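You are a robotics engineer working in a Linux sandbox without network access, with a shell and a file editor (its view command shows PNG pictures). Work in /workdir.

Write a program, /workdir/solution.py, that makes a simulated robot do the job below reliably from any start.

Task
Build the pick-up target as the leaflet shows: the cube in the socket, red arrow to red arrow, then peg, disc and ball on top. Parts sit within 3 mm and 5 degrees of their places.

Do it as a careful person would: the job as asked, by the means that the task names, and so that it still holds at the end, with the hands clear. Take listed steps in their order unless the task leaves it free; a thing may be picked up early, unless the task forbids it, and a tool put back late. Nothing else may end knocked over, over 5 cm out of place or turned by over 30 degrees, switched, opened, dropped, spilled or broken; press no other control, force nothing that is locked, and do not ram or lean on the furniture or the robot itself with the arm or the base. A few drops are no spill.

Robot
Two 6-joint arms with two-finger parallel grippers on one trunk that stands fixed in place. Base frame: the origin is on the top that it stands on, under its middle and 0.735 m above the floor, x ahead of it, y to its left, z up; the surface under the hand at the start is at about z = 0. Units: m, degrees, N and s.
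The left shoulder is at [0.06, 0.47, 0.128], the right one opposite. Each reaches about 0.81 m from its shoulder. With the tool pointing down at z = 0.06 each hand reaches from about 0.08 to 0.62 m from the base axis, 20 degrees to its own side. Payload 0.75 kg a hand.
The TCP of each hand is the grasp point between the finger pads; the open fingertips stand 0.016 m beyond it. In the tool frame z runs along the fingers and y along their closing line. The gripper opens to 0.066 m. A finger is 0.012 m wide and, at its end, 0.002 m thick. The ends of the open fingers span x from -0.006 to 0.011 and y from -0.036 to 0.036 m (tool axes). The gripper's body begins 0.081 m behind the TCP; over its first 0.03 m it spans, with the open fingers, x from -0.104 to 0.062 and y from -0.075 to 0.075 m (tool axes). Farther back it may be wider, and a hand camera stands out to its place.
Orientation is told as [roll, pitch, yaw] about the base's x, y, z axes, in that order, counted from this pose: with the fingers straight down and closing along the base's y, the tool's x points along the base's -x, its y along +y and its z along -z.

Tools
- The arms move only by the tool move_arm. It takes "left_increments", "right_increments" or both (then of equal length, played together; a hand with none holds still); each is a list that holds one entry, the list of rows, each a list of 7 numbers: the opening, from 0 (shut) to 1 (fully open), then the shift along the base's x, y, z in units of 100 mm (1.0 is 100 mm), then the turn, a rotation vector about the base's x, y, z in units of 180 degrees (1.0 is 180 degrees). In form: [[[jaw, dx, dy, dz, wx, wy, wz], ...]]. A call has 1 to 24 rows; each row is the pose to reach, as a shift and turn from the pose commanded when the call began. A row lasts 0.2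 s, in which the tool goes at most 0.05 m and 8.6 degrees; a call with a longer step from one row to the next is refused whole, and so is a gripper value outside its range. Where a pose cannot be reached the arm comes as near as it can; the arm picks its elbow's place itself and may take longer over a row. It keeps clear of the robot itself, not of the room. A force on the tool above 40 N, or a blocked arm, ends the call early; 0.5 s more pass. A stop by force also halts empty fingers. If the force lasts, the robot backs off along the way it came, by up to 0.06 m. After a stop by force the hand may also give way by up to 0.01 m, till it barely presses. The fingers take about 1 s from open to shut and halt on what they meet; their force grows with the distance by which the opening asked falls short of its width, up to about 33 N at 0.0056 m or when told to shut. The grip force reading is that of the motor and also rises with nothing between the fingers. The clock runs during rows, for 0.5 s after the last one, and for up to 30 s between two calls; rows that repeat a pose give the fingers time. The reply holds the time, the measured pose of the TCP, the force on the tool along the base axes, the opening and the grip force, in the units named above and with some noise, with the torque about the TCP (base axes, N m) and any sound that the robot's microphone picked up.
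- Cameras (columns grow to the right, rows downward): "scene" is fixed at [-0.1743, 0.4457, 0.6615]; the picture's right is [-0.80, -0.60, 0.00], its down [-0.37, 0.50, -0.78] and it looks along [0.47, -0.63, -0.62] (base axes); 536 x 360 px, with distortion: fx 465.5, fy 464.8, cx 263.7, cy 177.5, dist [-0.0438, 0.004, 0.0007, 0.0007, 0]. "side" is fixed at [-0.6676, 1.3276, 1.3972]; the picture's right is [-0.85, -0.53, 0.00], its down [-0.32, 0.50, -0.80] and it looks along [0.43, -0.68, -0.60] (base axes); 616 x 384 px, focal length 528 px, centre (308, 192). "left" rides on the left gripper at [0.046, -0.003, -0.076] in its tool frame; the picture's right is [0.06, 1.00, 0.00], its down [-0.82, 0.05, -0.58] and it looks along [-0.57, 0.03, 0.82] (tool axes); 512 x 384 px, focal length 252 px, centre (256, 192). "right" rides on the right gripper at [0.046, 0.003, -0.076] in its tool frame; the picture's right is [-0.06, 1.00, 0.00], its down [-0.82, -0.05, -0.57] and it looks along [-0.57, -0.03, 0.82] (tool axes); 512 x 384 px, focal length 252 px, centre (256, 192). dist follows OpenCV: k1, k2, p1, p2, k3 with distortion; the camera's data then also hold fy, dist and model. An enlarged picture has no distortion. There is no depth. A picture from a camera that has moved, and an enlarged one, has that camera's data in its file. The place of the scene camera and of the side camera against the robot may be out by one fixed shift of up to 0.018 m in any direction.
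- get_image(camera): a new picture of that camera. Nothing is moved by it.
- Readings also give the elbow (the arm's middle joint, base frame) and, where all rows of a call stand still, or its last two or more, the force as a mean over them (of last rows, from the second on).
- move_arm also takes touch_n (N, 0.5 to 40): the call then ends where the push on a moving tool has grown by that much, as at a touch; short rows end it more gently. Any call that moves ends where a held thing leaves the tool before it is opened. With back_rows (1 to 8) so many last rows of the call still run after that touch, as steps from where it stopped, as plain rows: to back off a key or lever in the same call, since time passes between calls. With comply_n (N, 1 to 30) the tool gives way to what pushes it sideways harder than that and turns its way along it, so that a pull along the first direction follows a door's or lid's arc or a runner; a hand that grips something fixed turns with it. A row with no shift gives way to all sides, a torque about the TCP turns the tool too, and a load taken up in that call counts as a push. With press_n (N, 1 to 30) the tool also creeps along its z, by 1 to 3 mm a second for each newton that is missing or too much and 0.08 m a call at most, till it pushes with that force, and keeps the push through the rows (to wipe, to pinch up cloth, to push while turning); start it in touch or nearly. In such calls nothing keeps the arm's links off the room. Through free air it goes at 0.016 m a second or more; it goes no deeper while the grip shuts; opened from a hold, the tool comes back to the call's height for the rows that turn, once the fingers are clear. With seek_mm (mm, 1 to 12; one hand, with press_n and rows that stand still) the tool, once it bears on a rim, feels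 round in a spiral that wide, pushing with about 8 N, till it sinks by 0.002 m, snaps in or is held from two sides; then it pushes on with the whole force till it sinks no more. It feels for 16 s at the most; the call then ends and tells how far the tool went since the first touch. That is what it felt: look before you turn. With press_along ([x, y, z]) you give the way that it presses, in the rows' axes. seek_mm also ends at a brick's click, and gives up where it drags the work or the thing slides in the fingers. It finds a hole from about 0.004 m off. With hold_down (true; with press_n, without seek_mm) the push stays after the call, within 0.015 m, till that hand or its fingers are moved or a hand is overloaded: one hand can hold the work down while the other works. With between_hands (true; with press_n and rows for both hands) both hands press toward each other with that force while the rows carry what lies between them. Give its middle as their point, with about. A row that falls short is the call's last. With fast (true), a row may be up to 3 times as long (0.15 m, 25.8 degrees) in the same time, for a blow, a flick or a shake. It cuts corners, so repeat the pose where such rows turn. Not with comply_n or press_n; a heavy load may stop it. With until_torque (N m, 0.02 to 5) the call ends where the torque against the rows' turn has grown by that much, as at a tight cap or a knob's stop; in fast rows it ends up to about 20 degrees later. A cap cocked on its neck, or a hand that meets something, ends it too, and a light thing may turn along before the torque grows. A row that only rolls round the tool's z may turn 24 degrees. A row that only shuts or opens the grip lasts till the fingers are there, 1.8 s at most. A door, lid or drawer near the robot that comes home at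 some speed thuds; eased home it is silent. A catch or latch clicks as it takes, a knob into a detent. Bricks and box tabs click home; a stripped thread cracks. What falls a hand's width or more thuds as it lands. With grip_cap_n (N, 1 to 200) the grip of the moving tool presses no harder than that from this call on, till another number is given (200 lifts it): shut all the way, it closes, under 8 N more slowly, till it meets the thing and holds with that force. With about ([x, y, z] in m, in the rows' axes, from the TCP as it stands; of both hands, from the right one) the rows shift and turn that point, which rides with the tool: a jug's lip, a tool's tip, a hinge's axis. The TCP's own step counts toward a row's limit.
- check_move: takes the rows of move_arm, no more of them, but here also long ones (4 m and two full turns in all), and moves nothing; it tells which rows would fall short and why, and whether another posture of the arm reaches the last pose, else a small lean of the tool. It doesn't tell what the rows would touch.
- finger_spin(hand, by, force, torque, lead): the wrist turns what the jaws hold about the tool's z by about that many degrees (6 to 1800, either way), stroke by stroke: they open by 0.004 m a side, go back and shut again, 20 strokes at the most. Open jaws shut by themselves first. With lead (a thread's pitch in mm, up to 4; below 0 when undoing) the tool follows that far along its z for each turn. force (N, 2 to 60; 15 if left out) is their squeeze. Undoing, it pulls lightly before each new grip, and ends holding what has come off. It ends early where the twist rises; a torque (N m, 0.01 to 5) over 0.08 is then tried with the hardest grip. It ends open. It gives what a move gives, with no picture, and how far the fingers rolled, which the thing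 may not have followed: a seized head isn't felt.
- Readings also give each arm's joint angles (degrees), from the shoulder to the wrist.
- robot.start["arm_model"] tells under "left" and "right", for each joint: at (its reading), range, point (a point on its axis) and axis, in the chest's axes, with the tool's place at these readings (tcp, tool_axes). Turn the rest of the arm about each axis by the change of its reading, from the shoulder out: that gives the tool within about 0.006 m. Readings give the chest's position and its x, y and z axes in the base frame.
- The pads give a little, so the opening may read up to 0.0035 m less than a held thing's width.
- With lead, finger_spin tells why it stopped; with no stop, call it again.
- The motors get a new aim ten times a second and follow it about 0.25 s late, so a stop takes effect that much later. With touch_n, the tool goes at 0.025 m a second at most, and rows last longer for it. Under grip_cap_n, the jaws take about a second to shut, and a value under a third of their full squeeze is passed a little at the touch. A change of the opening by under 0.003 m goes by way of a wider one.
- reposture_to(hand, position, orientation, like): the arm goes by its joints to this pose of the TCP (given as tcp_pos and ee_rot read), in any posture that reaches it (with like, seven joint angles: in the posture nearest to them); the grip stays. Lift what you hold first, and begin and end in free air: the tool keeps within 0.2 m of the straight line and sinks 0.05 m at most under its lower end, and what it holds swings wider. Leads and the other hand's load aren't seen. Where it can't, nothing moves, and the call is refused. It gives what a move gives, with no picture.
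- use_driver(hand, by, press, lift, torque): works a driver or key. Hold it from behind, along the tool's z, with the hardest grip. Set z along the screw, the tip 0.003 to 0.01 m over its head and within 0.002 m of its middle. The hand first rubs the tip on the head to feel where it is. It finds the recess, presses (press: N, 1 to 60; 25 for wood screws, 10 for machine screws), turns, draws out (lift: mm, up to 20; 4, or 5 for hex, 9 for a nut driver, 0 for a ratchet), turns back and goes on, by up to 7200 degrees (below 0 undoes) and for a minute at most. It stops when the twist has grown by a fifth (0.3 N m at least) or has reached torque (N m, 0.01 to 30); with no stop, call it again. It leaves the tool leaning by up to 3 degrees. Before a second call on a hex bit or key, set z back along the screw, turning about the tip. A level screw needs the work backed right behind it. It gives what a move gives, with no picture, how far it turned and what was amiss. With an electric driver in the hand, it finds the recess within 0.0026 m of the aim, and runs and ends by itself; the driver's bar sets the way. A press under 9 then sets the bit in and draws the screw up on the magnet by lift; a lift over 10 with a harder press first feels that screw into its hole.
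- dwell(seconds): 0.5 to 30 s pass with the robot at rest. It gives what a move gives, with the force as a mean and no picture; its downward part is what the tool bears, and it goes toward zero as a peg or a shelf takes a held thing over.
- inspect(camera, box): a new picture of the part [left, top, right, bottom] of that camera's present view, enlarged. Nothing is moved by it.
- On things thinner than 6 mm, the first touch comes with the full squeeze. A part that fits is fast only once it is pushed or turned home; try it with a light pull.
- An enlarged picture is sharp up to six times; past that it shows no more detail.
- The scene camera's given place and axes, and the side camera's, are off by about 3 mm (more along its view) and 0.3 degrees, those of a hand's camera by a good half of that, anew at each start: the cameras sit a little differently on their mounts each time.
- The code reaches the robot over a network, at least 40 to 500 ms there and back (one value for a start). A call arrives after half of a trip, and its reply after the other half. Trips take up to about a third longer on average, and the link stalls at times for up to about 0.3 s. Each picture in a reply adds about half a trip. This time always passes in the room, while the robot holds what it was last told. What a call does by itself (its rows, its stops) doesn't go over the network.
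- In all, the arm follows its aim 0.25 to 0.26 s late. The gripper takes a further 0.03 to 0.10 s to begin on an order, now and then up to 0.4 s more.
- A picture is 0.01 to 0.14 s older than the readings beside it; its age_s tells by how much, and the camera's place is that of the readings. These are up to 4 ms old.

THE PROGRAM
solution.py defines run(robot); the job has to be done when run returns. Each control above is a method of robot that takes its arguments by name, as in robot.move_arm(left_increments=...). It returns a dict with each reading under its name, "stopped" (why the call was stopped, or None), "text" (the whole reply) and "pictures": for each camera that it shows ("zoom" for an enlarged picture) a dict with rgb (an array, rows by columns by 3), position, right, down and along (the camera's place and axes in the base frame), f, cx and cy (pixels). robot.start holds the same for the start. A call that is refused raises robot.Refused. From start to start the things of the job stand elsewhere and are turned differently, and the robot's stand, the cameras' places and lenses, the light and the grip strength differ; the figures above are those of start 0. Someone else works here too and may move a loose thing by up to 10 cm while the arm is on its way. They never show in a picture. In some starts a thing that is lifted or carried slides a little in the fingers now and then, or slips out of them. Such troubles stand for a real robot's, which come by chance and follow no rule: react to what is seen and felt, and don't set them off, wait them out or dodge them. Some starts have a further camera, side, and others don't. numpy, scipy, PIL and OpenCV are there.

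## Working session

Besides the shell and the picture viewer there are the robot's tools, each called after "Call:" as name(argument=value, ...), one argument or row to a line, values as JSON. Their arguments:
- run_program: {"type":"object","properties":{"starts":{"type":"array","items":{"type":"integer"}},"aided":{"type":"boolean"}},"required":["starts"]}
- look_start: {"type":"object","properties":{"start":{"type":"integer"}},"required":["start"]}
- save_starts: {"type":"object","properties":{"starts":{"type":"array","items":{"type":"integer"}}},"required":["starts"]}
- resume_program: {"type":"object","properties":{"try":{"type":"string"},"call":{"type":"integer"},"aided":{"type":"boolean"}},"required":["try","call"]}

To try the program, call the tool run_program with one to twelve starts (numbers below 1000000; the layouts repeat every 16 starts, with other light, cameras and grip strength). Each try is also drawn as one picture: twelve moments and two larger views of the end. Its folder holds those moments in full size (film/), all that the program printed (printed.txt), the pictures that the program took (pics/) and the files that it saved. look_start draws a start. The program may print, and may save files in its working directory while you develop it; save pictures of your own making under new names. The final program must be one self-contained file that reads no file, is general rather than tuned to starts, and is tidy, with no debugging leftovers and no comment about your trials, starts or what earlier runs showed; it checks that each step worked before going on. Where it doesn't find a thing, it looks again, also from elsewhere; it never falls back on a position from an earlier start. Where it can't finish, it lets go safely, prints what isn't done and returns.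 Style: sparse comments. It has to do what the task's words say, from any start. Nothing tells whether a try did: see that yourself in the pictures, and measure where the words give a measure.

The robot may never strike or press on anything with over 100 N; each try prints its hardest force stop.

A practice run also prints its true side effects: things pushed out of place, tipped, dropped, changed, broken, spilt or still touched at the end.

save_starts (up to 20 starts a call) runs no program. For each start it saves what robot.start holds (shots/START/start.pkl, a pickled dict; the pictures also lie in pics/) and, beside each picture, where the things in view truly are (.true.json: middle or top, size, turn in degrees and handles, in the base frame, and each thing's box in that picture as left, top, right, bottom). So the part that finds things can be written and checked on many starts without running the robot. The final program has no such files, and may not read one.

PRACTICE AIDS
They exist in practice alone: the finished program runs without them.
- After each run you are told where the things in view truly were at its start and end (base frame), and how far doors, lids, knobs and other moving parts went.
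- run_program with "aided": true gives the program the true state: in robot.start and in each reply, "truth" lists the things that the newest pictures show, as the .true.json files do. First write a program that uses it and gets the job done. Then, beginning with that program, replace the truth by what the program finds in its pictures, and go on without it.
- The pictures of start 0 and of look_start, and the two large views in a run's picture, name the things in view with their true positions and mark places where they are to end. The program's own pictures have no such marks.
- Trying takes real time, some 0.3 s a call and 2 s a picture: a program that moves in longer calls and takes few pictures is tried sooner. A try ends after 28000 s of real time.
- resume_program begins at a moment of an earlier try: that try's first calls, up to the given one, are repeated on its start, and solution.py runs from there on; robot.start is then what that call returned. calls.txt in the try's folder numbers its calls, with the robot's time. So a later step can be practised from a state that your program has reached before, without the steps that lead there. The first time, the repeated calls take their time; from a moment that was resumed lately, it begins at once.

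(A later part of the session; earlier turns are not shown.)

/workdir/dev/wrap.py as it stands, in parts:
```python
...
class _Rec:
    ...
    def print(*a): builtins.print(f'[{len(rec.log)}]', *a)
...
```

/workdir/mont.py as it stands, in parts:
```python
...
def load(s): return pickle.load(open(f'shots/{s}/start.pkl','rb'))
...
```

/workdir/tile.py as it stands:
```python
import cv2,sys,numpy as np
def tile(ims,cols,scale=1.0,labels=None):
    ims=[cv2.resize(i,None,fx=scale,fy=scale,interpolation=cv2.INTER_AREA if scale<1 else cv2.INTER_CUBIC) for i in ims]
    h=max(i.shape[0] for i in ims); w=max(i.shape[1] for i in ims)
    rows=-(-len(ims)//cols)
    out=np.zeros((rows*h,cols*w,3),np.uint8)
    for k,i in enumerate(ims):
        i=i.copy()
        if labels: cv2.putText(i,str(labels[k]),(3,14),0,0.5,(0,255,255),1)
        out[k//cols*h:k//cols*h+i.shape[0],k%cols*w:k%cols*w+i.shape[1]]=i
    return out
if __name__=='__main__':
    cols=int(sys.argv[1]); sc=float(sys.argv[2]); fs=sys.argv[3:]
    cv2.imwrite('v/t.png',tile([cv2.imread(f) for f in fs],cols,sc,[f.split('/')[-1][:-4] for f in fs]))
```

```bash
cd /workdir && cat src/c_arm.py src/d_plan.py
```

```text
# ---------------------------------------------------------------- the arms

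SIDES = {"left": -1.0, "right": 1.0}
UPPER_ARM, ELBOW_OFFSET, FOREARM, HAND = 0.3, 0.05955, 0.3, 0.1997
LIMITS = np.array([[-170, -95, 26, -110, 14, -168], [170, 66, 172, 110, 120, 168]], float)
FULL_OPENING = 0.066
# Friction leaves each joint this many degrees behind its command.
JOINT_LAG = np.array([0.2, 0.85, 0.3, 0.2, 0.25, 0.25])


def shoulder_of(side):
    return np.array([0.06, -0.47 * SIDES[side], 0.128])


def links(side, q):
    """Poses of the elbow and of the tool."""
    s, q = SIDES[side], np.asarray(q, float)
    elbow = shift(*shoulder_of(side)) @ turn(2, s * q[..., 0]) @ turn(1, q[..., 1]) @ shift(ELBOW_OFFSET, 0, UPPER_ARM)
    elbow = elbow @ turn(1, q[..., 2])
    wrist = elbow @ shift(z=FOREARM) @ turn(2, s * q[..., 3]) @ turn(1, q[..., 4]) @ turn(2, s * q[..., 5])
    return elbow, wrist @ shift(z=HAND)


def forward(side, q):
    return links(side, q)[1]


def joints(side, T):
    """Joint angles for tool poses, with the elbow up; beyond reach the arm comes out stretched."""
    s = SIDES[side]
    w = T[..., :3, 3] - HAND * T[..., :3, 2] - shoulder_of(side)
    out, upper = np.hypot(w[..., 0], w[..., 1]), np.hypot(UPPER_ARM, ELBOW_OFFSET)
    bend = np.arccos(np.clip((out ** 2 + w[..., 2] ** 2 - upper ** 2 - FOREARM ** 2) / (2 * upper * FOREARM), -1, 1))
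    lean = np.arctan2(out, w[..., 2]) - np.arctan2(FOREARM * np.sin(bend), upper + FOREARM * np.cos(bend))
    bearing, crook = np.arctan2(w[..., 1], w[..., 0]), np.arctan2(ELBOW_OFFSET, UPPER_ARM)
    M = turn(1, -np.degrees(lean + bend)) @ turn(2, -np.degrees(bearing)) @ T
    return np.degrees(np.stack([
        s * bearing, lean - crook, bend + crook, s * np.arctan2(M[..., 1, 2], M[..., 0, 2]),
        np.arccos(np.clip(M[..., 2, 2], -1, 1)), s * np.arctan2(M[..., 2, 1], -M[..., 2, 0])], -1))


def finger_corners(opening, s):
    inner = opening / 2
    return np.r_[grid((-0.004, 0.007), (s * inner, s * (inner + 0.003)), (0.016,)),
                 grid((-0.028, 0.028), (s * inner, s * (inner + 0.023)), (-0.052,))]


def hand_points(opening):
    """Points on the gripper in the tool frame, and the room that each of them needs."""
    fingers = [corners[:4] + share * (corners[4:] - corners[:4])
               for corners in (finger_corners(opening, s) for s in (-1, 1)) for share in np.linspace(0, 1, 8)]
    fingers = np.concatenate(fingers + [(f[:2] + f[2:]) / 2 for f in fingers])
    body = np.r_[grid((-0.028, 0, 0.028), np.linspace(-0.072, 0.072, 9), (-0.072, -0.11)),
                 grid((-0.1, -0.08, -0.055), (-0.018, 0.018), (-0.087, -0.13)),
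                 grid((0.04, 0.056), (-0.01, 0.01), (-0.07, -0.09))]
    wrist = grid((0,), (0,), (-0.14, -0.17, -0.2))
    return np.r_[fingers, body, wrist], np.r_[np.zeros(len(fingers)), np.full(len(body), 0.008), np.full(3, 0.05)]


def mounting(error):
    return nudged(np.eye(4), np.r_[np.radians(error[6:9]), error[9:12] / 1000])


def camera_correction(side, q, error):
    """Takes the hand camera's pose as read to its true pose."""
    return forward(side, q + error[:6]) @ mounting(error) @ inverse(forward(side, q))


class Arm:
    """Moves one arm along joint paths, commanding ahead by the lag that friction gives each joint."""

    def __init__(self, robot, side):
        self.robot, self.side = robot, side
        self.error = np.zeros(12)  # of the joint readings (degrees) and the camera's mount (degrees, mm)
        self.read(robot.start)
        sag = np.clip(self.q[1] + self.q[2] + self.q[4] - 180, 0, 1.5) * np.array([0, 0.6, 0.4, 0, 0, 0])
        self.command = self.q - sag
        self.lead = np.array([-sag - JOINT_LAG, -sag + JOINT_LAG])
        self.opening = FULL_OPENING
        self.load, self.in_hand = None, None

    def read(self, reply):
        rotation = Rotation.from_euler("xyz", reply[self.side + "_ee_rot"], degrees=True).as_matrix()
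        self.q = joints(self.side, pose(rotation, reply[self.side + "_tcp_pos"]) @ DOWN)
        self.width = reply[self.side + "_gripper_width"]
        self.force = np.array(reply[self.side + "_wrist_force"])

    def tool_at(self, q):
        return forward(self.side, q + self.error[:6])

    def joints_for(self, T):
        return joints(self.side, T) - self.error[:6]

    @property
    def tool(self):
        return self.tool_at(self.q)

    def send(self, commands, **options):
        """Plays commanded joint angles as rows, cut to the length that a row may have."""
        last, poses = self.command, []
        for q in commands:
            step = offset(forward(self.side, q), forward(self.side, last))
            pieces = int(max(np.linalg.norm(step[:3]) / np.radians(7), np.linalg.norm(step[3:]) / 0.042)) + 1
            poses += [last + (q - last) * (k + 1) / pieces for k in range(pieces)]
            last = q
        jaw = float(np.clip(self.opening / FULL_OPENING, 0, 1))
        for first in range(0, len(poses), 24):
            start, chunk = forward(self.side, self.command), poses[first:first + 24]
            steps = [offset(forward(self.side, q), start) for q in chunk]
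            rows = [[jaw] + (step[3:] * 10).tolist() + (step[:3] / np.pi).tolist() for step in steps]
            reply = self.robot.move_arm(**{self.side + "_increments": [rows]}, **options)
            self.read(reply)
            self.command = chunk[-1]
            if reply["stopped"]:
                self.command = self.q + self.lead.mean(0)
                raise Trouble(f"the {self.side} arm was stopped: {reply['stopped']}")

    def follow(self, path, free=True):
        """Goes through these joint readings. In free air the lag is learnt from where it ends."""
        at, command = self.q.copy(), self.command.copy()
        start, way, commands = self.q, np.zeros(6, int), []
        for q in path:
            moving = np.abs(q - at) > 0.02
            way = np.where(moving, np.sign(q - at), way).astype(int)
            at = np.where(moving, q, at)
            command = np.where(moving, q + np.where(way > 0, self.lead[1], self.lead[0]), command)
            commands.append(command)
        self.send(commands)
        if free:
            miss = np.clip(at - self.q, -1, 1) * (way != 0)
            far = np.abs(at - start).max() > 4
            for row, sign in enumerate((-1, 1)):
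                self.lead[row] += miss * np.where(way == sign, 0.6, 0.5 * far)
            middle, half = self.lead.mean(0), np.diff(self.lead, axis=0)[0] / 2
            self.lead = middle + np.outer((-1, 1), np.clip(half, 0.3 * JOINT_LAG, 1.8 * JOINT_LAG))

    def line(self, T, pace=0.012, free=True):
        """Moves the tool straight to T, by pace in a row."""
        start = self.tool
        step = offset(T, start)
        count = int(max(np.linalg.norm(step[3:]) / pace, np.linalg.norm(step[:3]) / np.radians(4))) + 1
        path = self.joints_for(np.array([nudged(start, step * (k + 1) / count) for k in range(count)]))
        if path[:, 2].min() + self.error[2] < 15 or np.abs(np.diff(np.r_[[self.q], path], axis=0)).max() > 45:
            raise Trouble(f"the {self.side} arm cannot go straight to its aim")
        self.follow(path, free)

    def shifted(self, q, point, move, free=(0, 1, 2)):
        """The readings at which a point of the tool has moved that far, by these joints alone."""
        free, q = list(free), q.copy()
        aim = apply(self.tool_at(q), point[None])[0] + move
        for _ in range(3):
            here = apply(self.tool_at(q), point[None])[0]
            slopes = apply(self.tool_at(q + 0.01 * np.eye(6)[free]), point[None])[:, 0] - here
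            q[free] += 0.01 * np.linalg.lstsq(slopes.T, aim - here, rcond=None)[0]
        return q

    def settle(self, T, point, sideways, height=0.002, degrees=0.9, tries=8):
        """Corrects until the tool stands at T, as judged at one point of it. Tells if it got there."""
        aim = apply(T, point[None])[0]
        for attempt in range(tries + 1):
            miss = aim - apply(self.tool, point[None])[0]
            askew = np.degrees(np.linalg.norm(offset(T, self.tool)[:3])) > degrees
            if np.hypot(*miss[:2]) < sideways and abs(miss[2]) < height and not askew:
                return True
            if attempt == tries:
                return False
            q = self.joints_for(T) if askew else self.shifted(self.q, point, miss)
            # A joint that is near enough is left alone, as the least step would make it jump.
            effect = apply(self.tool_at(self.q + np.diag(q - self.q)), point[None])[:, 0] - (aim - miss)
            idle = (np.hypot(*effect.T[:2]) < 0.5 * sideways) & (np.abs(effect[:, 2]) < 0.5 * height)
            idle &= np.abs(q - self.q) < 0.3 * degrees
            self.follow([q if idle.all() else np.where(idle, self.q, q)])

    def set_jaws(self, opening):
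        self.opening = opening
        self.send([self.command] * 3)


# ---------------------------------------------------------------- planning

def fixtures():
    """The robot's own camera mast and arm bases."""
    mast = [Solid(shift(), (0.05, 0.11)), Solid(shift(z=0.05) @ turn(1, -13) @ shift(z=0.3), (0.03, 0.3))]
    return mast + [Solid(shift(0.06, 0.47 * s), half) for s in (-1, 1) for half in ((0.075, 0.16), (0.11, 0.02))]


def clearances(arm, q, opening, solids, load=None):
    """For each set of readings, the room to the nearest solid and to the bench top."""
    points, room = hand_points(opening)
    if load is not None:
        points, room = np.r_[points, load], np.r_[room, np.zeros(len(load))]
    elbow, tool = links(arm.side, q + arm.error[:6])
    world = np.concatenate([apply(tool, points), apply(elbow, grid((0,), (0,), np.linspace(0, FOREARM, 7)))], 1)
    room = np.r_[room, np.full(7, 0.045)]
    nearest = np.full(len(q), 0.1)
    for solid in solids:
        nearest = np.minimum(nearest, (solid.distance(world) - room).min(1))
    return nearest, (world[..., 2] - room).min(1)


def posture_cost(q):
    within = ((q > LIMITS[0]) & (q < LIMITS[1])).all(-1)
    strain = (np.maximum(55 - q[..., 2], 0) / 22) ** 2 + (np.maximum(35 - q[..., 4], 0) / 20) ** 2
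    return np.where(within, strain + (q[..., 3] / 50) ** 2 + 0.3 * (q[..., 5] / 120) ** 2, np.inf)


def stand_cost(arm, tools, opening, solids, stages):
    """Cost of each tool pose by posture and room; stages(tools) gives the poses on the way to them."""
    q = np.stack([arm.joints_for(T) for T in [tools] + stages(tools)], 1)
    cost = posture_cost(q).max(1)
    cost[np.abs(np.diff(q, axis=1)).max((1, 2)) > 60] = np.inf
    usable = np.flatnonzero(np.isfinite(cost))
    for k in np.array_split(usable, len(usable) // 100 + 1) if len(usable) else []:
        room, floor = (c.reshape(len(k), -1).min(1) for c in clearances(arm, q[k].reshape(-1, 6), opening, solids))
        crowding = 4 * (np.maximum(0.022 - room, 0) / 0.016) ** 3
        cost[k] += np.where((room > 0.0015) & (floor > 0.001), crowding, np.inf)
    return cost


def opening_for(name):
    return min(PARTS[name].width + 0.022, FULL_OPENING)


def backed_off(tools):
    return [tools @ shift(z=-d) for d in (0.02, 0.045, 0.075)] + [shift(z=0.045) @ tools]


def grips(name, lying):
    """Tool poses in the part's frame, by turn about its axis and by tilt, and the cost of each tilt."""
    yaws = np.arange(0, 360, 90 if name == "cube" else 15)
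    tilts = np.arange(-65, 66, 10) if lying else np.array([-20, -10, 0, 8, 15, 22, 30])
    if name == "ball":
        tilts = np.arange(-45, 46, 15)
    height = PARTS[name].grip * (0.3 if lying and name != "peg" else 1)
    tools = turn(2, yaws)[:, None] @ shift(z=height) @ turn(1, -tilts)[None] @ DOWN
    liked = {"cube": 4, "peg": 9, "disc": 9, "ball": 0}[name]
    cost = ((tilts - liked) / (30 if name == "ball" else 18)) ** 2
    if name in ("peg", "disc"):
        cost += np.maximum(-tilts, 0) / 5  # the fingers would hide what lies below
    return tools, cost


def usable(tools):
    """Whether the tool points down enough, with its fingers about level."""
    return (tools[..., 2, 2] < -0.55) & (np.abs(tools[..., 2, 1]) < 0.2)


def grip_costs(arm, name, T, tools, solids, placing):
    def stages(poses):
        if not placing:
            return backed_off(poses)
        return [shift(z=PARTS[name].entry + 0.03) @ poses] + [poses @ shift(z=-d) for d in (0.03, 0.06)]

    world = (T @ tools).reshape(-1, 4, 4)
    cost = np.full(len(world), np.inf)
    k = usable(world)
    if k.any():
        cost[k] = stand_cost(arm, world[k], opening_for(name), solids, stages)
    return cost.reshape(tools.shape[:2])


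Transfer = namedtuple("Transfer", "cost arm start grip goal")


def best_transfer(arms, name, T, goal, here, there):
    """The cheapest grip with which one arm takes a part at T and sets it at goal."""
    lying = abs(T[2, 2]) < 0.7 or abs(goal[2, 2]) < 0.7
    tools, tilt_cost = grips(name, lying)
    best = Transfer(np.inf, None, T, None, goal)
    for arm in arms:
        take = grip_costs(arm, name, T, tools, here, False) + tilt_cost
        if not np.isfinite(take).any():
            continue
        put = grip_costs(arm, name, goal, tools, there, True)
        if name == "ball":
            put = (put + tilt_cost).min()
        elif name != "cube":
            put = put.min(0)
        total = take + put
        k = np.unravel_index(total.argmin(), total.shape)
        if total[k] < best.cost:
            best = Transfer(total[k], arm, T, tools[k], goal)
    return best


def route(arm, end, solids):
    """A joint path to the readings end that keeps clear of the solids."""
    def sampled(stops):
        path = []
        for a, b in zip(stops, stops[1:]):
            tools = arm.tool_at(np.linspace(a, b, 7))
            steps = np.array([offset(*pair) for pair in zip(tools[1:], tools)])
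            length = np.linalg.norm(steps, axis=1) * 0 + np.linalg.norm(steps[:, 3:], axis=1) / 0.03
            count = int(np.maximum(length, np.linalg.norm(steps[:, :3], axis=1) / np.radians(6)).sum()) + 1
            path += list(np.linspace(a, b, count + 1)[1:])

    def withdrawn(q, up, inward):
        T = arm.tool_at(q)
        home = unit((shoulder_of(arm.side) - T[:3, 3]) * (1, 1, 0))
        return arm.joints_for(shift(*(up * UP + inward * home)) @ T)

    load = None
    if arm.load:
        points = SHAPES[arm.load].contours[0].points
        load = apply(arm.in_hand, points[::len(points) // 40 + 1])
    start = arm.q
    ends = np.minimum(*clearances(arm, np.array([start, end]), arm.width, solids, load))
    options = [[start, end]]
    for up, inward in itertools.product((0, 0.03, 0.07, 0.12, 0.18), (0, 0.05, 0.12, 0.2)):
        a, b = withdrawn(start, up, inward), withdrawn(end, up, inward)
        first, last = withdrawn(start, min(up, 0.05), 0), withdrawn(end, min(up, 0.05), 0)
        options += [[start, a, end], [start, b, end], [start, a, b, end], [start, first, a, b, last, end]]
    options = [stops for stops in options if all(np.isfinite(posture_cost(q)) for q in stops[1:-1])]
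    best, best_room = None, -np.inf
    for path in sorted((sampled(stops) for stops in options), key=len):
        room = np.minimum(*clearances(arm, path, arm.width, solids, load))
        tips = arm.tool_at(path)[:, :3, 3]
        away = [np.linalg.norm(tips - arm.tool_at(q)[:3, 3], axis=1) for q in (start, end)]
        wanted = np.minimum(0.03, np.minimum(*(e - 0.004 + 0.2 * d for e, d in zip(ends, away))))
        spare = (room - wanted).min()
        if spare > best_room:
            best, best_room = path, spare
        if spare >= 0:
            break
    if best_room < -0.018:
        raise Trouble(f"no clear way for the {arm.side} arm")
    return best
```

```bash
cd /workdir && cat src/e_job.py dev/wrap.py
```

```text
# ---------------------------------------------------------------- the job

TCP = np.zeros(3)


class Job:
    def __init__(self, robot):
        self.robot = robot
        self.arms = {side: Arm(robot, side) for side in SIDES}
        self.fixed_cameras = {name: np.eye(4) for name in ("scene", "side") if name in robot.start["pictures"]}
        self.sizes = {name: np.array(p["rgb"].shape[1::-1]) for name, p in robot.start["pictures"].items()}
        self.lenses = {}
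        self.at = {}
        self.built = []

    # ------------------------------------------------------------ looking

    def solids(self, *without):
        return [s for name, T in self.at.items() if name not in without for s in solids_of(name, T)]

    def obstacles(self, arm, *without):
        solids = self.solids(*without) + fixtures()
        for other in self.arms.values():
            if other is not arm:
                solids.append(Solid(other.tool @ shift(z=-0.1), (0.11, 0.12)))
        return solids

    def view(self, camera, picture):
        if camera in self.fixed_cameras:
            return View(picture, self.fixed_cameras[camera])
        arm = self.arms[camera]
        view = View(picture, camera_correction(camera, arm.q, arm.error))
        for s in (-1, 1):
            inner = arm.width / 2
            for corners in (finger_corners(arm.width, s), grid((-0.02, 0.029), (s * inner, s * (inner + 0.03)), (-0.052, -0.06))):
                view.cover(apply(arm.tool, corners), view.f * 0.018)
        return view

    def whole(self, camera):
        picture = self.robot.get_image(camera=camera)["pictures"][camera]
        view = self.view(camera, picture)
        mount = inverse(self.arms[camera].tool) @ view.T if camera in self.arms else camera_pose(picture)
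        self.lenses[camera] = (mount, view.f, view.centre)
        return view

    def close_up(self, camera, points, margin):
        """An enlarged picture around these points, or None if they are out of the camera's view."""
        if camera not in self.lenses:
            self.whole(camera)
        mount, f, centre = self.lenses[camera]
        c = apply(inverse((self.arms[camera].tool if camera in self.arms else self.fixed_cameras[camera]) @ mount), points)
        size = self.sizes[camera]
        if c[:, 2].min() < 0.015:
            return None
        pixels, pad = c[:, :2] / c[:, 2:] * f + centre, margin * f / c[:, 2].mean()
        low, high = np.maximum(pixels.min(0) - pad, 0), np.minimum(pixels.max(0) + pad, size)
        if (high - low).min() < 8:
            return None
        extent = size * np.clip(((high - low) / size).max(), 0.19, 0.98)
        low = np.clip((low + high - extent) / 2, 0, size - extent)
        box = [int(v) for v in np.r_[low, low + extent]]
        return self.view(camera, self.robot.inspect(camera=camera, box=box)["pictures"]["zoom"])

    def occluders(self, name):
        held = [s for arm in self.arms.values() if arm.load not in (None, name)
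                for s in solids_of(arm.load, arm.tool @ arm.in_hand)]
        return self.solids(name) + held

    def track(self, camera, name, T, span=0.012, slack=1.0, view=None):
        """Measures a thing that should be within span of T, and tilted from it by slack at most."""
        if view is None:
            points = np.concatenate([c.points for c in SHAPES[name].contours])
            view = self.close_up(camera, apply(T, points), span + 0.004)
        if view is None:
            return NO_FIT
        others = self.occluders(name)
        guess = slide(view, name, T, span, others, True)[0]
        prior = stiffness((slack, slack, 8), (0.02, 0.02, 0.002 + 0.002 * slack))
        return fit(view, name, guess, prior, others)

    def spot(self, camera, name):
        """Searches the whole picture of one camera for a thing."""
        view = self.whole(camera)
        known = {other: T for other, T in self.at.items() if other != name}
        best = NO_FIT
        for place in candidates(view, name, known):
            reach = {"leaflet": 0, "plate": 0.085, "peg": 0.05}.get(name, 0.035)
            close = self.close_up(camera, place[:3, 3] + globe(reach, 40), 0.012) if reach else view
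            if close is not None:
                found = identify(close, name, place, self.occluders(name), 1.0)
                if found.score > best.score and found.seen > 0.3:
                    best = found
            if best.score > 0.7:
                break
        return best

    def find(self, name, needed=0.55):
        """Looks for a thing with the fixed cameras, then with the hands' cameras from several places."""
        self.at.pop(name, None)
        for camera, lookout in [(c, None) for c in self.fixed_cameras] + self.lookouts():
            try:
                if lookout is not None:
                    self.travel(self.arms[camera], lookout)
            except Trouble:
                continue
            found = self.spot(camera, name)
            if found.score > needed:
                self.at[name] = levelled(name, found.T, 6)
                return found
        raise Trouble(f"the {name} is nowhere to be seen")

    def lookouts(self):
        return [(side, shift(*shoulder_of(side)[:2], z) @ turn(2, s * bearing) @ shift(out) @ turn(1, 12) @ DOWN)
                for bearing, out, z in ((65, 0.27, 0.25), (30, 0.24, 0.28), (95, 0.25, 0.22), (-5, 0.22, 0.28))
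                for side, s in SIDES.items()]

    def measure_load(self, arm, view=None):
        """Measures how the part sits in the fingers."""
        name, tool = arm.load, arm.tool
        if arm.width < PARTS[name].width - 0.008:
            raise Trouble(f"the {name} is not in the fingers")
        T = tool @ arm.in_hand
        view = view or self.close_up(arm.side, apply(T, SHAPES[name].contours[0].points), 0.008)
        prior = stiffness((2, 12, 3), (0.006, 0.002, 0.008), tool[:3, :3])
        others = self.occluders(name)
        best = fit(view, name, T, prior, others, (12, 8, 5, 3, 2, 2))
        for pivot in (0, -12, 12, -25, 25) if best.score < 0.75 else ():
            guess = slide(view, name, tool @ turn(1, pivot) @ arm.in_hand, 0.012, others)[0]
            best = max(best, fit(view, name, guess, prior, others, (12, 8, 5, 3, 2, 2)), key=lambda f: f.score)
        if best.score < 0.45:
            raise Trouble(f"the {name} cannot be made out in the fingers")
        arm.in_hand = inverse(tool) @ best.T

    # ------------------------------------------------------------ moving

    def travel(self, arm, T):
        for other in self.arms.values():
            if other is not arm:
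                self.park(other)
        arm.follow(route(arm, arm.joints_for(T), self.obstacles(arm)))

    def park(self, arm):
        T = shift(0.27, shoulder_of(arm.side)[1], 0.24) @ DOWN
        if np.linalg.norm(arm.tool[:3, 3] - T[:3, 3]) > 0.05:
            arm.follow(route(arm, arm.joints_for(T), self.obstacles(arm)))

    # ------------------------------------------------------------ calibrating

    def viewpoints(self, arm, target, roll, tilt, distance):
        """A clear tool pose near the one asked for, from which the hand's camera sees the target."""
        line = target - shoulder_of(arm.side)
        options = grid(roll + np.arange(-30, 31, 15), np.arange(-10, 51, 6), distance + np.array([0, 0.04, 0.08]))
        tools = (shift(*target) @ turn(2, np.degrees(np.arctan2(line[1], line[0]))) @ turn(1, -options[:, 1])
                 @ turn(2, options[:, 0]) @ DOWN)
        ahead = np.array([0.046, 0, -0.076]) + options[:, 2:] * unit(np.array([-0.24, 0, 1]))
        tools[:, :3, 3] -= (tools[:, :3, :3] @ ahead[..., None])[..., 0]
        q = arm.joints_for(tools)
        room = np.minimum(*clearances(arm, q, arm.width, self.obstacles(arm)))
        cost = (((options - (roll, tilt, distance)) / (25, 20, 0.06)) ** 2).sum(1) + posture_cost(q)
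        cost[room < 0.04] = np.inf
        return tools[cost.argmin()] if np.isfinite(cost.min()) else None

    def calibrate(self):
        """Finds the errors of the joint readings and camera mounts from several views of the plate."""
        plate, sightings = self.at["plate"], []
        for arm in self.arms.values():
            for roll, tilt, distance in ((0, 0, 0.29), (60, 0, 0.23), (0, 28, 0.23), (-60, 0, 0.23), (0, 5, 0.21)):
                T = self.viewpoints(arm, plate[:3, 3], roll, tilt, distance)
                if T is None:
                    continue
                self.travel(arm, T)
                first = not any(side == arm.side for side, *_ in sightings)
                found = self.track(arm.side, "plate", plate, *((0.05, 5) if first else (0.02, 3)))
                if found.score < 0.6:
                    continue
                as_read = inverse(camera_correction(arm.side, arm.q, arm.error)) @ found.T
                spread = inverse(found.information + stiffness((5,) * 3, (0.02,) * 3))
                spread += inverse(stiffness((0.15, 0.15, 0.1), (0.0003,) * 3))
                sightings.append((arm.side, arm.q, as_read, np.linalg.cholesky(inverse(spread)).T))
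                plate = self.solve_errors(sightings)
            if sum(side == arm.side for side, *_ in sightings) < 2:
                raise Trouble(f"the {arm.side} hand did not get a good view of the plate")
            self.park(arm)
        change = plate @ inverse(self.at["plate"])
        self.at = {name: shift(*(plate - self.at["plate"])[:3, 3]) @ T for name, T in self.at.items()}
        self.at["plate"] = plate
        for camera in self.fixed_cameras:
            found = self.track(camera, "plate", plate, 0.04, 0.3)
            if found.score > 0.5:
                self.fixed_cameras[camera] = shift(*(plate - found.T)[:3, 3]) @ self.fixed_cameras[camera]

    def solve_errors(self, sightings):
        usual = np.r_[0.5, 0.7, 0.7, 3, 3, 3, 0.25, 0.25, 0.25, 2, 2, 2]
        seen = self.at["plate"]

        def plate_at(x):
            return shift(seen[0, 3] + x[0] / 1000, seen[1, 3] + x[1] / 1000, PLATE_TOP) @ turn(2, heading(seen) + x[2])

        def misses(x):
            errors, plate = dict(zip(SIDES, x[3:].reshape(2, 12))), plate_at(x)
            return np.concatenate([weight @ offset(camera_correction(side, q, errors[side]) @ T, plate)
                                   for side, q, T, weight in sightings] + [x / np.r_[10, 10, 0.6, usual, usual]])

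        x = least_squares(misses, np.r_[0, 0, 0, np.concatenate([arm.error for arm in self.arms.values()])],
                          loss="soft_l1", f_scale=2, max_nfev=15).x
        for arm, error in zip(self.arms.values(), x[3:].reshape(2, 12)):
            arm.error = error
        return plate_at(x)

    # ------------------------------------------------------------ taking and setting

    def pick(self, name, transfer):
        arm, grip, T = transfer.arm, transfer.grip, transfer.start
        arm.opening = opening_for(name)
        self.at[name] = T
        self.travel(arm, T @ grip @ shift(z=-0.075))
        for standoff in (0.04, 0.0, None):
            found = self.track(arm.side, name, T, 0.016 if standoff else 0.008)
            if found.score < 0.55 or np.linalg.norm((found.T - transfer.start)[:2, 3]) > 0.025:
                if not standoff:
                    arm.line(arm.tool @ shift(z=-0.06))
                raise Trouble(f"the {name} is not where it was")
            T = self.at[name] = levelled(name, found.T, 4)
            if standoff == 0:
                arm.settle(T @ grip @ shift(z=-0.04), TCP, 0.002, 0.004, 1.5, 2)
            if standoff is not None:
                arm.line(T @ grip @ shift(z=-standoff), 0.008)
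        arm.settle(T @ grip, TCP, 0.0015, 0.002, 1.5, 4)
        arm.set_jaws(0.0)
        if abs(arm.width - PARTS[name].width + 0.001) > 0.005:
            arm.set_jaws(opening_for(name))
            arm.line(arm.tool @ shift(z=-0.06))
            raise Trouble(f"the fingers did not close on the {name}")
        del self.at[name]
        arm.load, arm.in_hand = name, inverse(arm.tool) @ T
        arm.in_hand[1, 3] = 0
        arm.line(shift(z=0.045) @ arm.tool, 0.007)
        self.measure_load(arm)

    def seat_of(self, name):
        part = PARTS[name]
        top = apply(self.at[part.base], np.array([[0, 0, part.seat]]))[0]
        return shift(*top) @ turn(2, heading(self.at["plate"]))

    def tool_for(self, arm, goal, like=None):
        """The tool pose that puts the held part at goal; a round part keeps the turn it has with like."""
        name = arm.load
        if name == "cube":
            return goal @ inverse(arm.in_hand)
        T = (arm.tool if like is None else like) @ arm.in_hand
        if name != "ball":
            T = aimed(T, T[:3, 2], goal[:3, 2])
        return pose(T[:3, :3], goal[:3, 3]) @ inverse(arm.in_hand)

    def choose_stand(self, arm, goal):
        """The best tool pose for setting down the held part as it now sits in the fingers."""
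        name = arm.load
        tools = self.tool_for(arm, goal)[None]
        if name != "cube":
            about = goal if name != "ball" else pose(None, goal[:3, 3])
            tools = about @ turn(2, np.arange(0, 360, 10)) @ inverse(about) @ tools[0]
        extra = 0
        if name == "ball":
            tools, extra = grips(name, False)
            extra = np.tile(extra, len(tools))
            tools = tools.reshape(-1, 4, 4)
            tools[:, :3, 3] = goal[:3, 3] - tools[:, :3, :3] @ arm.in_hand[:3, 3]
        cost = grip_costs(arm, name, np.eye(4), tools[None], self.obstacles(arm), True)[0] + extra
        if not np.isfinite(cost.min()):
            raise Trouble(f"the {name} cannot be set down as it is held")
        return tools[cost.argmin()]

    def measure_seat(self, arm, span):
        """Measures the held part and the thing that it goes on."""
        name = arm.load
        base = PARTS[name].base
        found = self.track(arm.side, base, self.at[base], span, 1.5 if base in ("peg", "disc") else 0.5)
        self.measure_load(arm)
        if found.score < 0.5:
            return False
        self.at[base] = found.T
        return True

    def insert(self, arm):
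        name, part = arm.load, PARTS[arm.load]
        stand = self.choose_stand(arm, self.seat_of(name))
        self.travel(arm, shift(z=part.entry + 0.03) @ stand)
        if not self.measure_seat(arm, 0.008):
            raise Trouble(f"the {part.base} is not where it was")
        gap, bite = 0.004, 0.005
        for attempt in range(8):
            arm.line(shift(z=part.entry + gap + 0.004) @ self.tool_for(arm, self.seat_of(name), stand), 0.006)
            self.measure_seat(arm, 0.003)
            seated = self.tool_for(arm, self.seat_of(name), stand)
            tip = apply(arm.in_hand, np.array([[0, 0, -part.half_height * (name != "ball")]]))[0]
            # The last millimetres are made by the shoulder alone, which moves without jumps.
            entering = arm.joints_for(shift(z=part.entry - 0.001) @ seated)
            slope = (apply(arm.tool_at(entering + [0, 1, 0, 0, 0, 0]), tip[None]) - apply(arm.tool_at(entering), tip[None]))[0, 2]
            poised = arm.tool_at(entering + [0, (gap + 0.001) / slope, 0, 0, 0, 0])
            ok = arm.settle(poised, tip, 0.7 * part.play, 0.002, tries=14)

            def height():
                return (apply(arm.tool, tip[None]) - apply(seated, tip[None]))[0, 2]

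            print(name, "poised", ok, np.round((apply(arm.tool, tip[None]) - apply(poised, tip[None]))[0] * 1000, 2), np.round(np.degrees(offset(arm.tool, poised)[:3]), 2), "h", round(height() * 1000, 1))
            aim = max(part.entry - bite - 0.002, -0.002)
            drop = np.array([0, (aim - height()) / slope, 0, 0, 0, 0])
            arm.follow([arm.q + drop * k / 6 for k in range(1, 7)], False)
            print(name, "entered", round(height() * 1000, 1), "of", part.entry * 1000, arm.force)
            if height() < max(part.entry - bite + 0.001, 0.0015):
                break
            arm.line(shift(z=gap + 0.003) @ arm.tool, 0.004, False)
        else:
            raise Trouble(f"the {name} does not go in")
        for _ in range(3 if name != "ball" else 0):
            before = height()
            arm.line(shift(z=-before - 0.003) @ arm.tool, 0.004, False)
            print(name, "pushed", round(height() * 1000, 1), arm.force)
            if before - height() < 0.001:
                break
        self.release(arm)

    def set_aside(self, arm, goal):
        stand = self.choose_stand(arm, goal)
        self.travel(arm, shift(z=0.04) @ stand)
        self.measure_load(arm)
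        stand = self.tool_for(arm, goal, stand)
        arm.line(shift(z=0.008) @ stand, 0.008)
        arm.line(shift(z=-0.003) @ stand, 0.003, False)
        self.release(arm)

    def release(self, arm):
        name = arm.load
        self.at[name] = arm.tool @ arm.in_hand
        arm.load = None
        arm.set_jaws(opening_for(name))
        arm.line(arm.tool @ shift(z=-0.06), 0.008)

    # ------------------------------------------------------------ the steps

    def is_seated(self, arm, name):
        """Measures a part and the thing below it from where the hand is."""
        base = PARTS[name].base
        below = self.track(arm.side, base, self.at[base], 0.005)
        if below.score > 0.5:
            self.at[base] = below.T
        found = self.track(arm.side, name, self.at[name], 0.006, 2)
        if found.score < 0.5:
            return False
        self.at[name] = found.T
        seat = self.seat_of(name)
        miss = offset(found.T, seat)
        askew = 0 if name == "ball" else np.degrees(np.linalg.norm(miss[:3])) if name == "cube" else angle(found.T[:3, 2], UP)
        print(name, "seated?", np.round(miss[3:] * 1000, 1), round(askew, 1), round(below.score, 2), round(found.score, 2))
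        return np.hypot(*miss[3:5]) < 0.003 and abs(miss[5]) < 0.003 and askew < 5

    def plan(self, name):
        arms = list(self.arms.values())
        solids = self.solids(name) + fixtures()
        best = best_transfer(arms, name, self.at[name], self.seat_of(name), solids, solids)
        print(name, "plan", round(best.cost, 2), best.arm and best.arm.side)
        if best.arm is None:
            raise Trouble(f"no grip is found for the {name}")
        return best

    def add(self, name):
        self.find(name)
        transfer = self.plan(name)
        self.pick(name, transfer)
        self.insert(transfer.arm)
        if not self.is_seated(transfer.arm, name):
            print(f"the {name} does not sit in its place")

    def survey(self):
        for name in ("leaflet", "plate", "ball", "peg", "cube", "disc"):
            self.find(name, 0.4 if name == "leaflet" else 0.55)
        foot = shift(*self.at["peg"][:2, 3])
        view = self.close_up("scene", foot[:3, 3] + ring(0.12, 0), 0.0)
        found = identify(view, "holder", foot, self.occluders("holder"), 0.5)
        if found.score > 0.4:
            self.at["holder"] = levelled("holder", found.T, 6)

    def work(self):
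        for arm in self.arms.values():
            self.park(arm)
        self.survey()
        self.calibrate()
        self.survey_again = None
        for name in PARTS:
            self.add(name)
        for arm in self.arms.values():
            self.park(arm)


def run(robot):
    Job(robot).work()


# ---- development wrapper
import pickle as _pk, time as _tm, traceback as _tb
np.set_printoptions(precision=2, suppress=True, linewidth=170)
_N = {'drilled cube': 'cube', 'round peg': 'peg', 'cup disc': 'disc', 'hard ball': 'ball', 'leaflet': 'leaflet'}
class _Rec:
    def __init__(s, robot):
        s.r = robot; s.start = robot.start; s.Refused = robot.Refused; s.log = []; s.truth = {}; s.fits = []; s.t = 0
    def __getattr__(s, name):
        def call(**kw):
            r = getattr(s.r, name)(**kw)
            for t in r.get('truth') or []:
                if t['name'] in _N: s.truth[_N[t['name']]] = t
            s.t = r.get('time_s', s.t)
            c = dict(r); c['pictures'] = {k: {a: b for a, b in p.items() if a != 'rgb'} for k, p in r['pictures'].items()}
            s.log.append((name, kw, c))
            if r.get('stopped') or 'short' in r['text'] or 'sound' in r['text'] or 'heard' in r['text']:
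                print('   !!', len(s.log), r.get('stopped'), [l for l in r['text'].split('\n') if 'short' in l or 'sound' in l or 'heard' in l])
            return r
        return call
_run = run
def _debug(rec):
    global fit, print
    import builtins
    def print(*a): builtins.print(f'[{len(rec.log)}]', *a)
    _fit = fit
    def fit(view, name, T, prior, others, *a):
        f = _fit(view, name, T, prior, others, *a)
        rec.fits.append((getattr(view, 'call', None), name, view.T, T, f.T, f.score, prior, [(s.place, s.half, s.pad) for s in others], np.packbits(view.covered > 0) if not rec.fits or rec.fits[-1][0] != view.call else None))
        return f
    _vi = View.__init__
    def vi(s, *a): _vi(s, *a); s.call = len(rec.log)
    View.__init__ = vi
    def tr(name, T):
        t = rec.truth.get(name)
        if T is None: return ''
        return f"{T[:3,3]*1000} tilt {angle(T[:3,2],UP):.1f} hd {heading(T):.1f}" + (f" | true {np.array(t['centre'])*1000} tilt {t['tilt']} yaw {t['yaw']}" if t else '')
    def wrap(meth, after):
        old = getattr(Job, meth)
        def new(s, *a, **k):
            r = old(s, *a, **k); after(s, r, *a); return r
        setattr(Job, meth, new)
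    wrap('track', lambda s, r, cam, name, *a: print(f'  track {cam} {name} {r.score:.2f} seen {r.seen:.2f}', tr(name, r.T)))
    wrap('spot', lambda s, r, cam, name, *a: print(f'  spot {cam} {name} {r.score:.2f} seen {r.seen:.2f} marks {r.marks:.2f}', tr(name, r.T)))
    wrap('measure_load', lambda s, r, arm, *a: print(f'  load {arm.load} {rec.fits[-1][5]:.2f} w {arm.width} in', arm.in_hand[:3, 3] * 1000, np.degrees(np.arcsin(arm.in_hand[:2, 2])), tr(arm.load, arm.tool @ arm.in_hand)))
    wrap('calibrate', lambda s, r: print('  calib', tr('plate', s.at['plate']), *[a.error for a in s.arms.values()], *[T[:3, 3] * 1000 for T in s.fixed_cameras.values()]))
def run(robot):
    rec = _Rec(robot); _debug(rec); t0 = _tm.process_time()
    try:
        _run(rec)
    except Exception:
        print(_tb.format_exc())
    _pk.dump(dict(log=rec.log, fits=rec.fits, start=robot.start), open('log.pkl', 'wb'))
    print('cpu', round(_tm.process_time() - t0), 'sim', rec.t)
```

```bash
cd /workdir && ls runs/007_start9 runs/007_start9/pics | head -120; cat runs/007_start9/printed.txt; python3 -c "
import pickle
L=pickle.load(open('runs/007_start9/log.pkl','rb'))
for i,(n,kw,r) in enumerate(L['log']):
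    if i>=55: print(i+1,n, r.get('time_s'), r.get('left_gripper_width'), r.get('left_finger_force'), r.get('right_gripper_width'), r.get('right_finger_force'), r.get('left_tcp_pos'), r.get('right_tcp_pos'), [t['centre'] for t in r.get('truth') or [] if 'cube' in t['name']])
print(L['log'][-2][2]['text'])
print(L['log'][-3][2]['text'])
"
```

```text
runs/007_start9:
calls.txt
film
film.png
log.pkl
pics
printed.txt
solution.py

runs/007_start9/pics:
000_left.json
000_left.png
000_right.json
000_right.png
000_scene.json
000_scene.png
000_side.json
000_side.png
004_scene.json
004_scene.png
005_scene.json
005_scene.png
006_zoom.json
006_zoom.png
007_scene.json
007_scene.png
008_zoom.json
008_zoom.png
009_scene.json
009_scene.png
010_zoom.json
010_zoom.png
011_scene.json
011_scene.png
012_zoom.json
012_zoom.png
013_side.json
013_side.png
014_zoom.json
014_zoom.png
015_zoom.json
015_zoom.png
016_zoom.json
016_zoom.png
017_zoom.json
017_zoom.png
018_scene.json
018_scene.png
019_zoom.json
019_zoom.png
020_side.json
020_side.png
021_zoom.json
021_zoom.png
022_zoom.json
022_zoom.png
025_left.json
025_left.png
026_zoom.json
026_zoom.png
028_zoom.json
028_zoom.png
031_zoom.json
031_zoom.png
033_zoom.json
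033_zoom.png
036_zoom.json
036_zoom.png
040_right.json
040_right.png
041_zoom.json
041_zoom.png
043_zoom.json
043_zoom.png
046_zoom.json
046_zoom.png
048_zoom.json
048_zoom.png
051_zoom.json
051_zoom.png
053_zoom.json
053_zoom.png
055_zoom.json
055_zoom.png
056_scene.json
056_scene.png
057_zoom.json
057_zoom.png
058_side.json
058_side.png
059_zoom.json
059_zoom.png
060_zoom.json
060_zoom.png
062_zoom.json
062_zoom.png
065_zoom.json
065_zoom.png
067_zoom.json
067_zoom.png
071_zoom.json
071_zoom.png
073_zoom.json
073_zoom.png
074_zoom.json
074_zoom.png
077_zoom.json
077_zoom.png
[3]   spot scene leaflet 0.71 seen 0.94 marks 0.00 [533.69   3.87   1.12] tilt 0.9 hd 2.2 | true [550.   7. 133.] tilt 0 yaw -89.0
[5]   spot scene plate 0.84 seen 0.96 marks 0.48 [295.49 -15.89   0.03] tilt 0.4 hd 0.1
[7]   spot scene ball 0.84 seen 1.00 marks 0.00 [ 314.74 -119.41   16.71] tilt 0.0 hd -4.0 | true [ 314. -103.   25.] tilt 0 yaw -17.0
[9]   spot scene peg 0.74 seen 1.00 marks 0.00 [ 298.35 -166.87   47.73] tilt 0.1 hd -9.6 | true [ 305. -162.   48.] tilt 0 yaw 90.0
[11]   spot scene cube 0.08 seen 1.00 marks 0.06 [189.08  37.73  23.38] tilt 0.7 hd 31.4 | true [181. 118.  25.] tilt 0 yaw -147.0
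[16]   spot side cube 0.96 seen 1.00 marks 0.94 [181.63 115.57  14.41] tilt 0.5 hd -57.2 | true [181. 118.  25.] tilt 0 yaw -147.0
[18]   spot scene disc 0.35 seen 0.61 marks 0.00 [183.05  78.31  19.36] tilt 89.8 hd 36.0 | true [326. 129.  13.] tilt 0 yaw 110.0
[20]   spot side disc 0.96 seen 1.00 marks 0.92 [319.7  115.27  13.46] tilt 0.4 hd -14.2 | true [326. 129.  13.] tilt 0 yaw 110.0
[24]   track left plate 0.98 seen 0.93 [305.35  -2.77   4.88] tilt 3.2 hd 0.8
[26]   track left plate 0.99 seen 0.84 [294.3  -12.51   7.27] tilt 1.5 hd 0.2
[28]   track left plate 0.92 seen 0.89 [283.42  -5.22   9.16] tilt 0.7 hd 0.1
[30]   track left plate 0.99 seen 0.90 [285.8   -1.84   8.29] tilt 0.4 hd -0.5
[32]   track left plate 0.99 seen 0.86 [284.52  -0.75   7.89] tilt 0.1 hd -0.5
[36]   track right plate 0.99 seen 0.97 [302.78  -7.25   8.17] tilt 1.5 hd -3.9
[38]   track right plate 0.99 seen 0.92 [292.49  -8.8    7.96] tilt 2.0 hd -1.6
[40]   track right plate 0.97 seen 0.88 [294.62   2.56   7.71] tilt 0.2 hd 0.2
[42]   track right plate 0.99 seen 0.83 [297.14   4.03   8.04] tilt 0.0 hd 0.5
[44]   track right plate 0.99 seen 0.86 [295.51  -2.97   8.47] tilt 0.1 hd 0.4
[46]   track scene plate 0.85 seen 0.96 [294.76 -14.96   0.94] tilt 0.4 hd 0.1
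[47]   track side plate 0.91 seen 0.90 [292.82  -9.11   2.96] tilt 0.1 hd 0.2
[47]   calib [295.41  -2.28   8.  ] tilt 0.0 hd 0.4 [-1.46  0.37 -0.92  3.22  1.35 -1.27 -0.07  0.11  0.01  0.15 -0.67 -2.01] [-0.29 -1.46  1.69  1.23 -1.06 -4.36 -0.04 -0.1  -0.02  0.44  0.16  4.11] [ 0.65 12.67  7.06] [2.59 6.82 5.04]
[49]   spot scene cube 0.09 seen 1.00 marks 0.05 [218.    62.74  26.6 ] tilt 0.4 hd -147.9 | true [181. 118.  25.] tilt 0 yaw -147.0
[52]   spot side cube 0.97 seen 1.00 marks 0.91 [184.41 122.67  19.17] tilt 0.5 hd -57.2 | true [181. 118.  25.] tilt 0 yaw -147.0
[52] cube plan 4.15 left
[54]   track left cube 0.90 seen 1.00 [179.85 113.33  26.18] tilt 0.4 hd -56.8 | true [181. 118.  25.] tilt 0 yaw -147.0
[56]   track left cube 0.88 seen 1.00 [179.91 113.97  25.94] tilt 0.3 hd -56.8 | true [181. 118.  25.] tilt 0 yaw -147.0
[58]   track left cube 0.78 seen 0.91 [180.24 114.09  26.26] tilt 0.6 hd -56.6 | true [181. 118.  25.] tilt 0 yaw -147.0
[61]   load cube 0.17 w 0.0492 in [ 0.19 -0.38  9.96] [ 0.3  -0.25] [178.34 114.16  69.64] tilt 0.2 hd -56.4 | true [179. 118.  68.] tilt 0 yaw -147.0
[63]   track left plate 0.98 seen 0.34 [295.64  -1.7    7.86] tilt 0.5 hd 0.6
[64]   load cube 0.18 w 0.0492 in [-0.87  1.11 10.64] [ 0.44 -0.58] [297.59   0.67  74.6 ] tilt 0.7 hd 0.8 | true [298.   2.  74.] tilt 1 yaw -90.0
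[66]   track left plate 0.91 seen 0.37 [295.42  -1.86   7.76] tilt 0.6 hd 0.4
[66] Traceback (most recent call last):
  File "solution.py", line 1290, in run
    _run(rec)
    ~~~~^^^^^
  File "solution.py", line 1239, in run
    Job(robot).work()
    ~~~~~~~~~~~~~~~^^
  File "solution.py", line 1233, in work
    self.add(name)
    ~~~~~~~~^^^^^^
  File "solution.py", line 1213, in add
    self.insert(transfer.arm)
    ~~~~~~~~~~~^^^^^^^^^^^^^^
  File "solution.py", line 1136, in insert
    self.measure_seat(arm, 0.003)
    ~~~~~~~~~~~~~~~~~^^^^^^^^^^^^
  File "solution.py", line 1121, in measure_seat
    self.measure_load(arm)
    ~~~~~~~~~~~~~~~~~^^^^^
  File "solution.py", line 1281, in new
    r = old(s, *a, **k); after(s, r, *a); return r
  File "solution.py", line 964, in measure_load
    raise Trouble(f"the {name} is not in the fingers")
<run_path>.Trouble: the cube is not in the fingers

[66] cpu 9 sim 73.4
56 inspect None None None None None None None [[0.181, 0.118, 0.025]]
57 move_arm 64.4 0.0659 0.1 0.0659 0.1 [0.1795, 0.1145, 0.0357] [0.2714, -0.4748, 0.248] [[0.181, 0.118, 0.025]]
58 inspect None None None None None None None [[0.181, 0.118, 0.025]]
59 move_arm 65.9 0.0492 32.5 0.0659 0.1 [0.179, 0.1142, 0.0353] [0.2713, -0.4748, 0.2478] [[0.18, 0.117, 0.025]]
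60 move_arm 67.9 0.0492 32.8 0.0659 0.0 [0.1791, 0.1144, 0.078] [0.2711, -0.4748, 0.2477] [[0.179, 0.118, 0.068]]
61 inspect None None None None None None None [[0.179, 0.118, 0.068]]
62 move_arm 71.0 0.0492 32.7 0.0659 0.0 [0.2952, -0.0026, 0.0842] [0.2707, -0.4746, 0.2478] [[0.297, 0.002, 0.074]]
63 inspect None None None None None None None [[0.298, 0.002, 0.074]]
64 inspect None None None None None None None [[0.298, 0.002, 0.074]]
65 move_arm 73.4 0.0 25.1 0.0659 0.0 [0.2945, -0.0046, 0.067] [0.2705, -0.4746, 0.2477] [[0.294, 0.0, 0.033]]
66 inspect None None None None None None None [[0.294, 0.0, 0.033]]
time_s: 73.4
left_tcp_pos: [0.2945, -0.0046, 0.067]
left_ee_rot: [-0.1, -3.0, -0.4]
left_wrist_force: [0.2, -1.2, 3.3]
left_torque: [0.17, 0.1, 0.0]
left_gripper_width: 0.0
left_finger_force: 25.1
left_joint angles: [64.7, 37.8, 0.0, 64.1, -2.7, 76.8, 64.8]
left_elbow: [0.1591, 0.2611, 0.3281]
right_tcp_pos: [0.2705, -0.4746, 0.2477]
right_ee_rot: [-1.3, -0.1, -4.0]
right_wrist_force: [2.4, -0.1, 0.5]
right_torque: [0.03, -0.06, 0.0]
right_gripper_width: 0.0659
right_finger_force: 0.0
right_joint angles: [-0.1, -28.0, 0.0, 112.9, -1.3, 95.1, 3.7]
right_elbow: [-0.028, -0.47, 0.421]
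left joints allow a turn about the tool's z of: [240.0, -110.0]
chest position: [-0.0001, -0.0002, 0.128]
chest axes: [[1.0, 0.0, 0.0], [0.0, 1.0, 0.0], [0.0, 0.0, 1.0]]
1.70 times; it has an f, cx and cy of its own
```

```bash
cd /workdir && python3 -c "
import pickle
L=pickle.load(open('runs/007_start9/log.pkl','rb'))
n,kw,r=L['log'][64]
print(kw); print(r.keys()); print(r['stopped']); print(r['truth'])
"; tail -12 runs/007_start9/calls.txt; python3 tile.py 3 1 runs/007_start9/pics/{071,073,074,077}_zoom.png runs/007_start9/pics/011_scene.png runs/007_start9/pics/012_zoom.png
```

```text
{'left_increments': [[[0.0, -0.035967469444340705, -0.0020859950668861843, -0.08961907146758513, 0.0012411620462998894, 0.00086085289783929, -0.005383017711680487], [0.0, -0.041898654899885646, -0.007636831576967214, -0.13768472467721754, 0.00034711679507214453, 0.0010808006271650545, -0.005940373588987174], [0.0, -0.04784889729345043, -0.013199670852179057, -0.18574220749611264, -0.0005479110567886495, 0.00130361697775122, -0.006493991191406936], [0.0, -0.053817485366345896, -0.01877404729282793, -0.23379170250082015, -0.0014438735981043426, 0.001529187919616979, -0.007043929728223673]]]}
dict_keys(['stopped', 'text', 'time_s', 'left_tcp_pos', 'left_ee_rot', 'left_wrist_force', 'left_torque', 'left_gripper_width', 'left_finger_force', 'left_joint angles', 'left_elbow', 'right_tcp_pos', 'right_ee_rot', 'right_wrist_force', 'right_torque', 'right_gripper_width', 'right_finger_force', 'right_joint angles', 'right_elbow', "left joints allow a turn about the tool's z of", 'chest position', 'chest axes', 'truth', 'pictures'])
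None
[{'name': 'drilled cube', 'centre': [0.294, 0.0, 0.033], 'size': [0.05, 0.05, 0.05], 'yaw': -90.0, 'tilt': 1, 'foot_top_z': [0.008, 0.059]}, {'name': 'round peg', 'centre': [0.305, -0.162, 0.048], 'size': [0.016, 0.016, 0.08], 'yaw': 90.0, 'tilt': 0, 'foot_top_z': [0.008, 0.088]}, {'name': 'cup disc', 'centre': [0.326, 0.129, 0.013], 'size': [0.039, 0.039, 0.026], 'yaw': 110.0, 'tilt': 0, 'foot_top_z': [0.0, 0.026]}, {'name': 'hard ball', 'centre': [0.314, -0.103, 0.025], 'size': [0.05, 0.05, 0.05], 'yaw': -17.0, 'tilt': 0, 'foot_top_z': [0.0, 0.05]}, {'name': 'leaflet', 'centre': [0.55, 0.007, 0.133], 'size': [0.42, 0.193, 0.265], 'yaw': -89.0, 'tilt': 0, 'foot_top_z': [0.0, 0.265]}, {'name': 'clipboard', 'centre': [0.415, -0.52, 0.009], 'size': [0.228, 0.32, 0.018], 'yaw': -93.0, 'tilt': 0, 'foot_top_z': [0.0, 0.018]}, {'name': 'tennis ball', 'centre': [0.615, -0.4, 0.033], 'size': [0.066, 0.066, 0.066], 'yaw': -90.0, 'tilt': 0, 'foot_top_z': [0.0, 0.066]}]
55 62.6 s move_arm
56 62.7 s inspect
57 64.4 s move_arm
58 64.4 s inspect
59 65.9 s move_arm
60 67.9 s move_arm
61 68.0 s inspect
62 71.0 s move_arm
63 71.1 s inspect
64 71.3 s inspect
65 73.4 s move_arm
66 73.5 s inspect
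```

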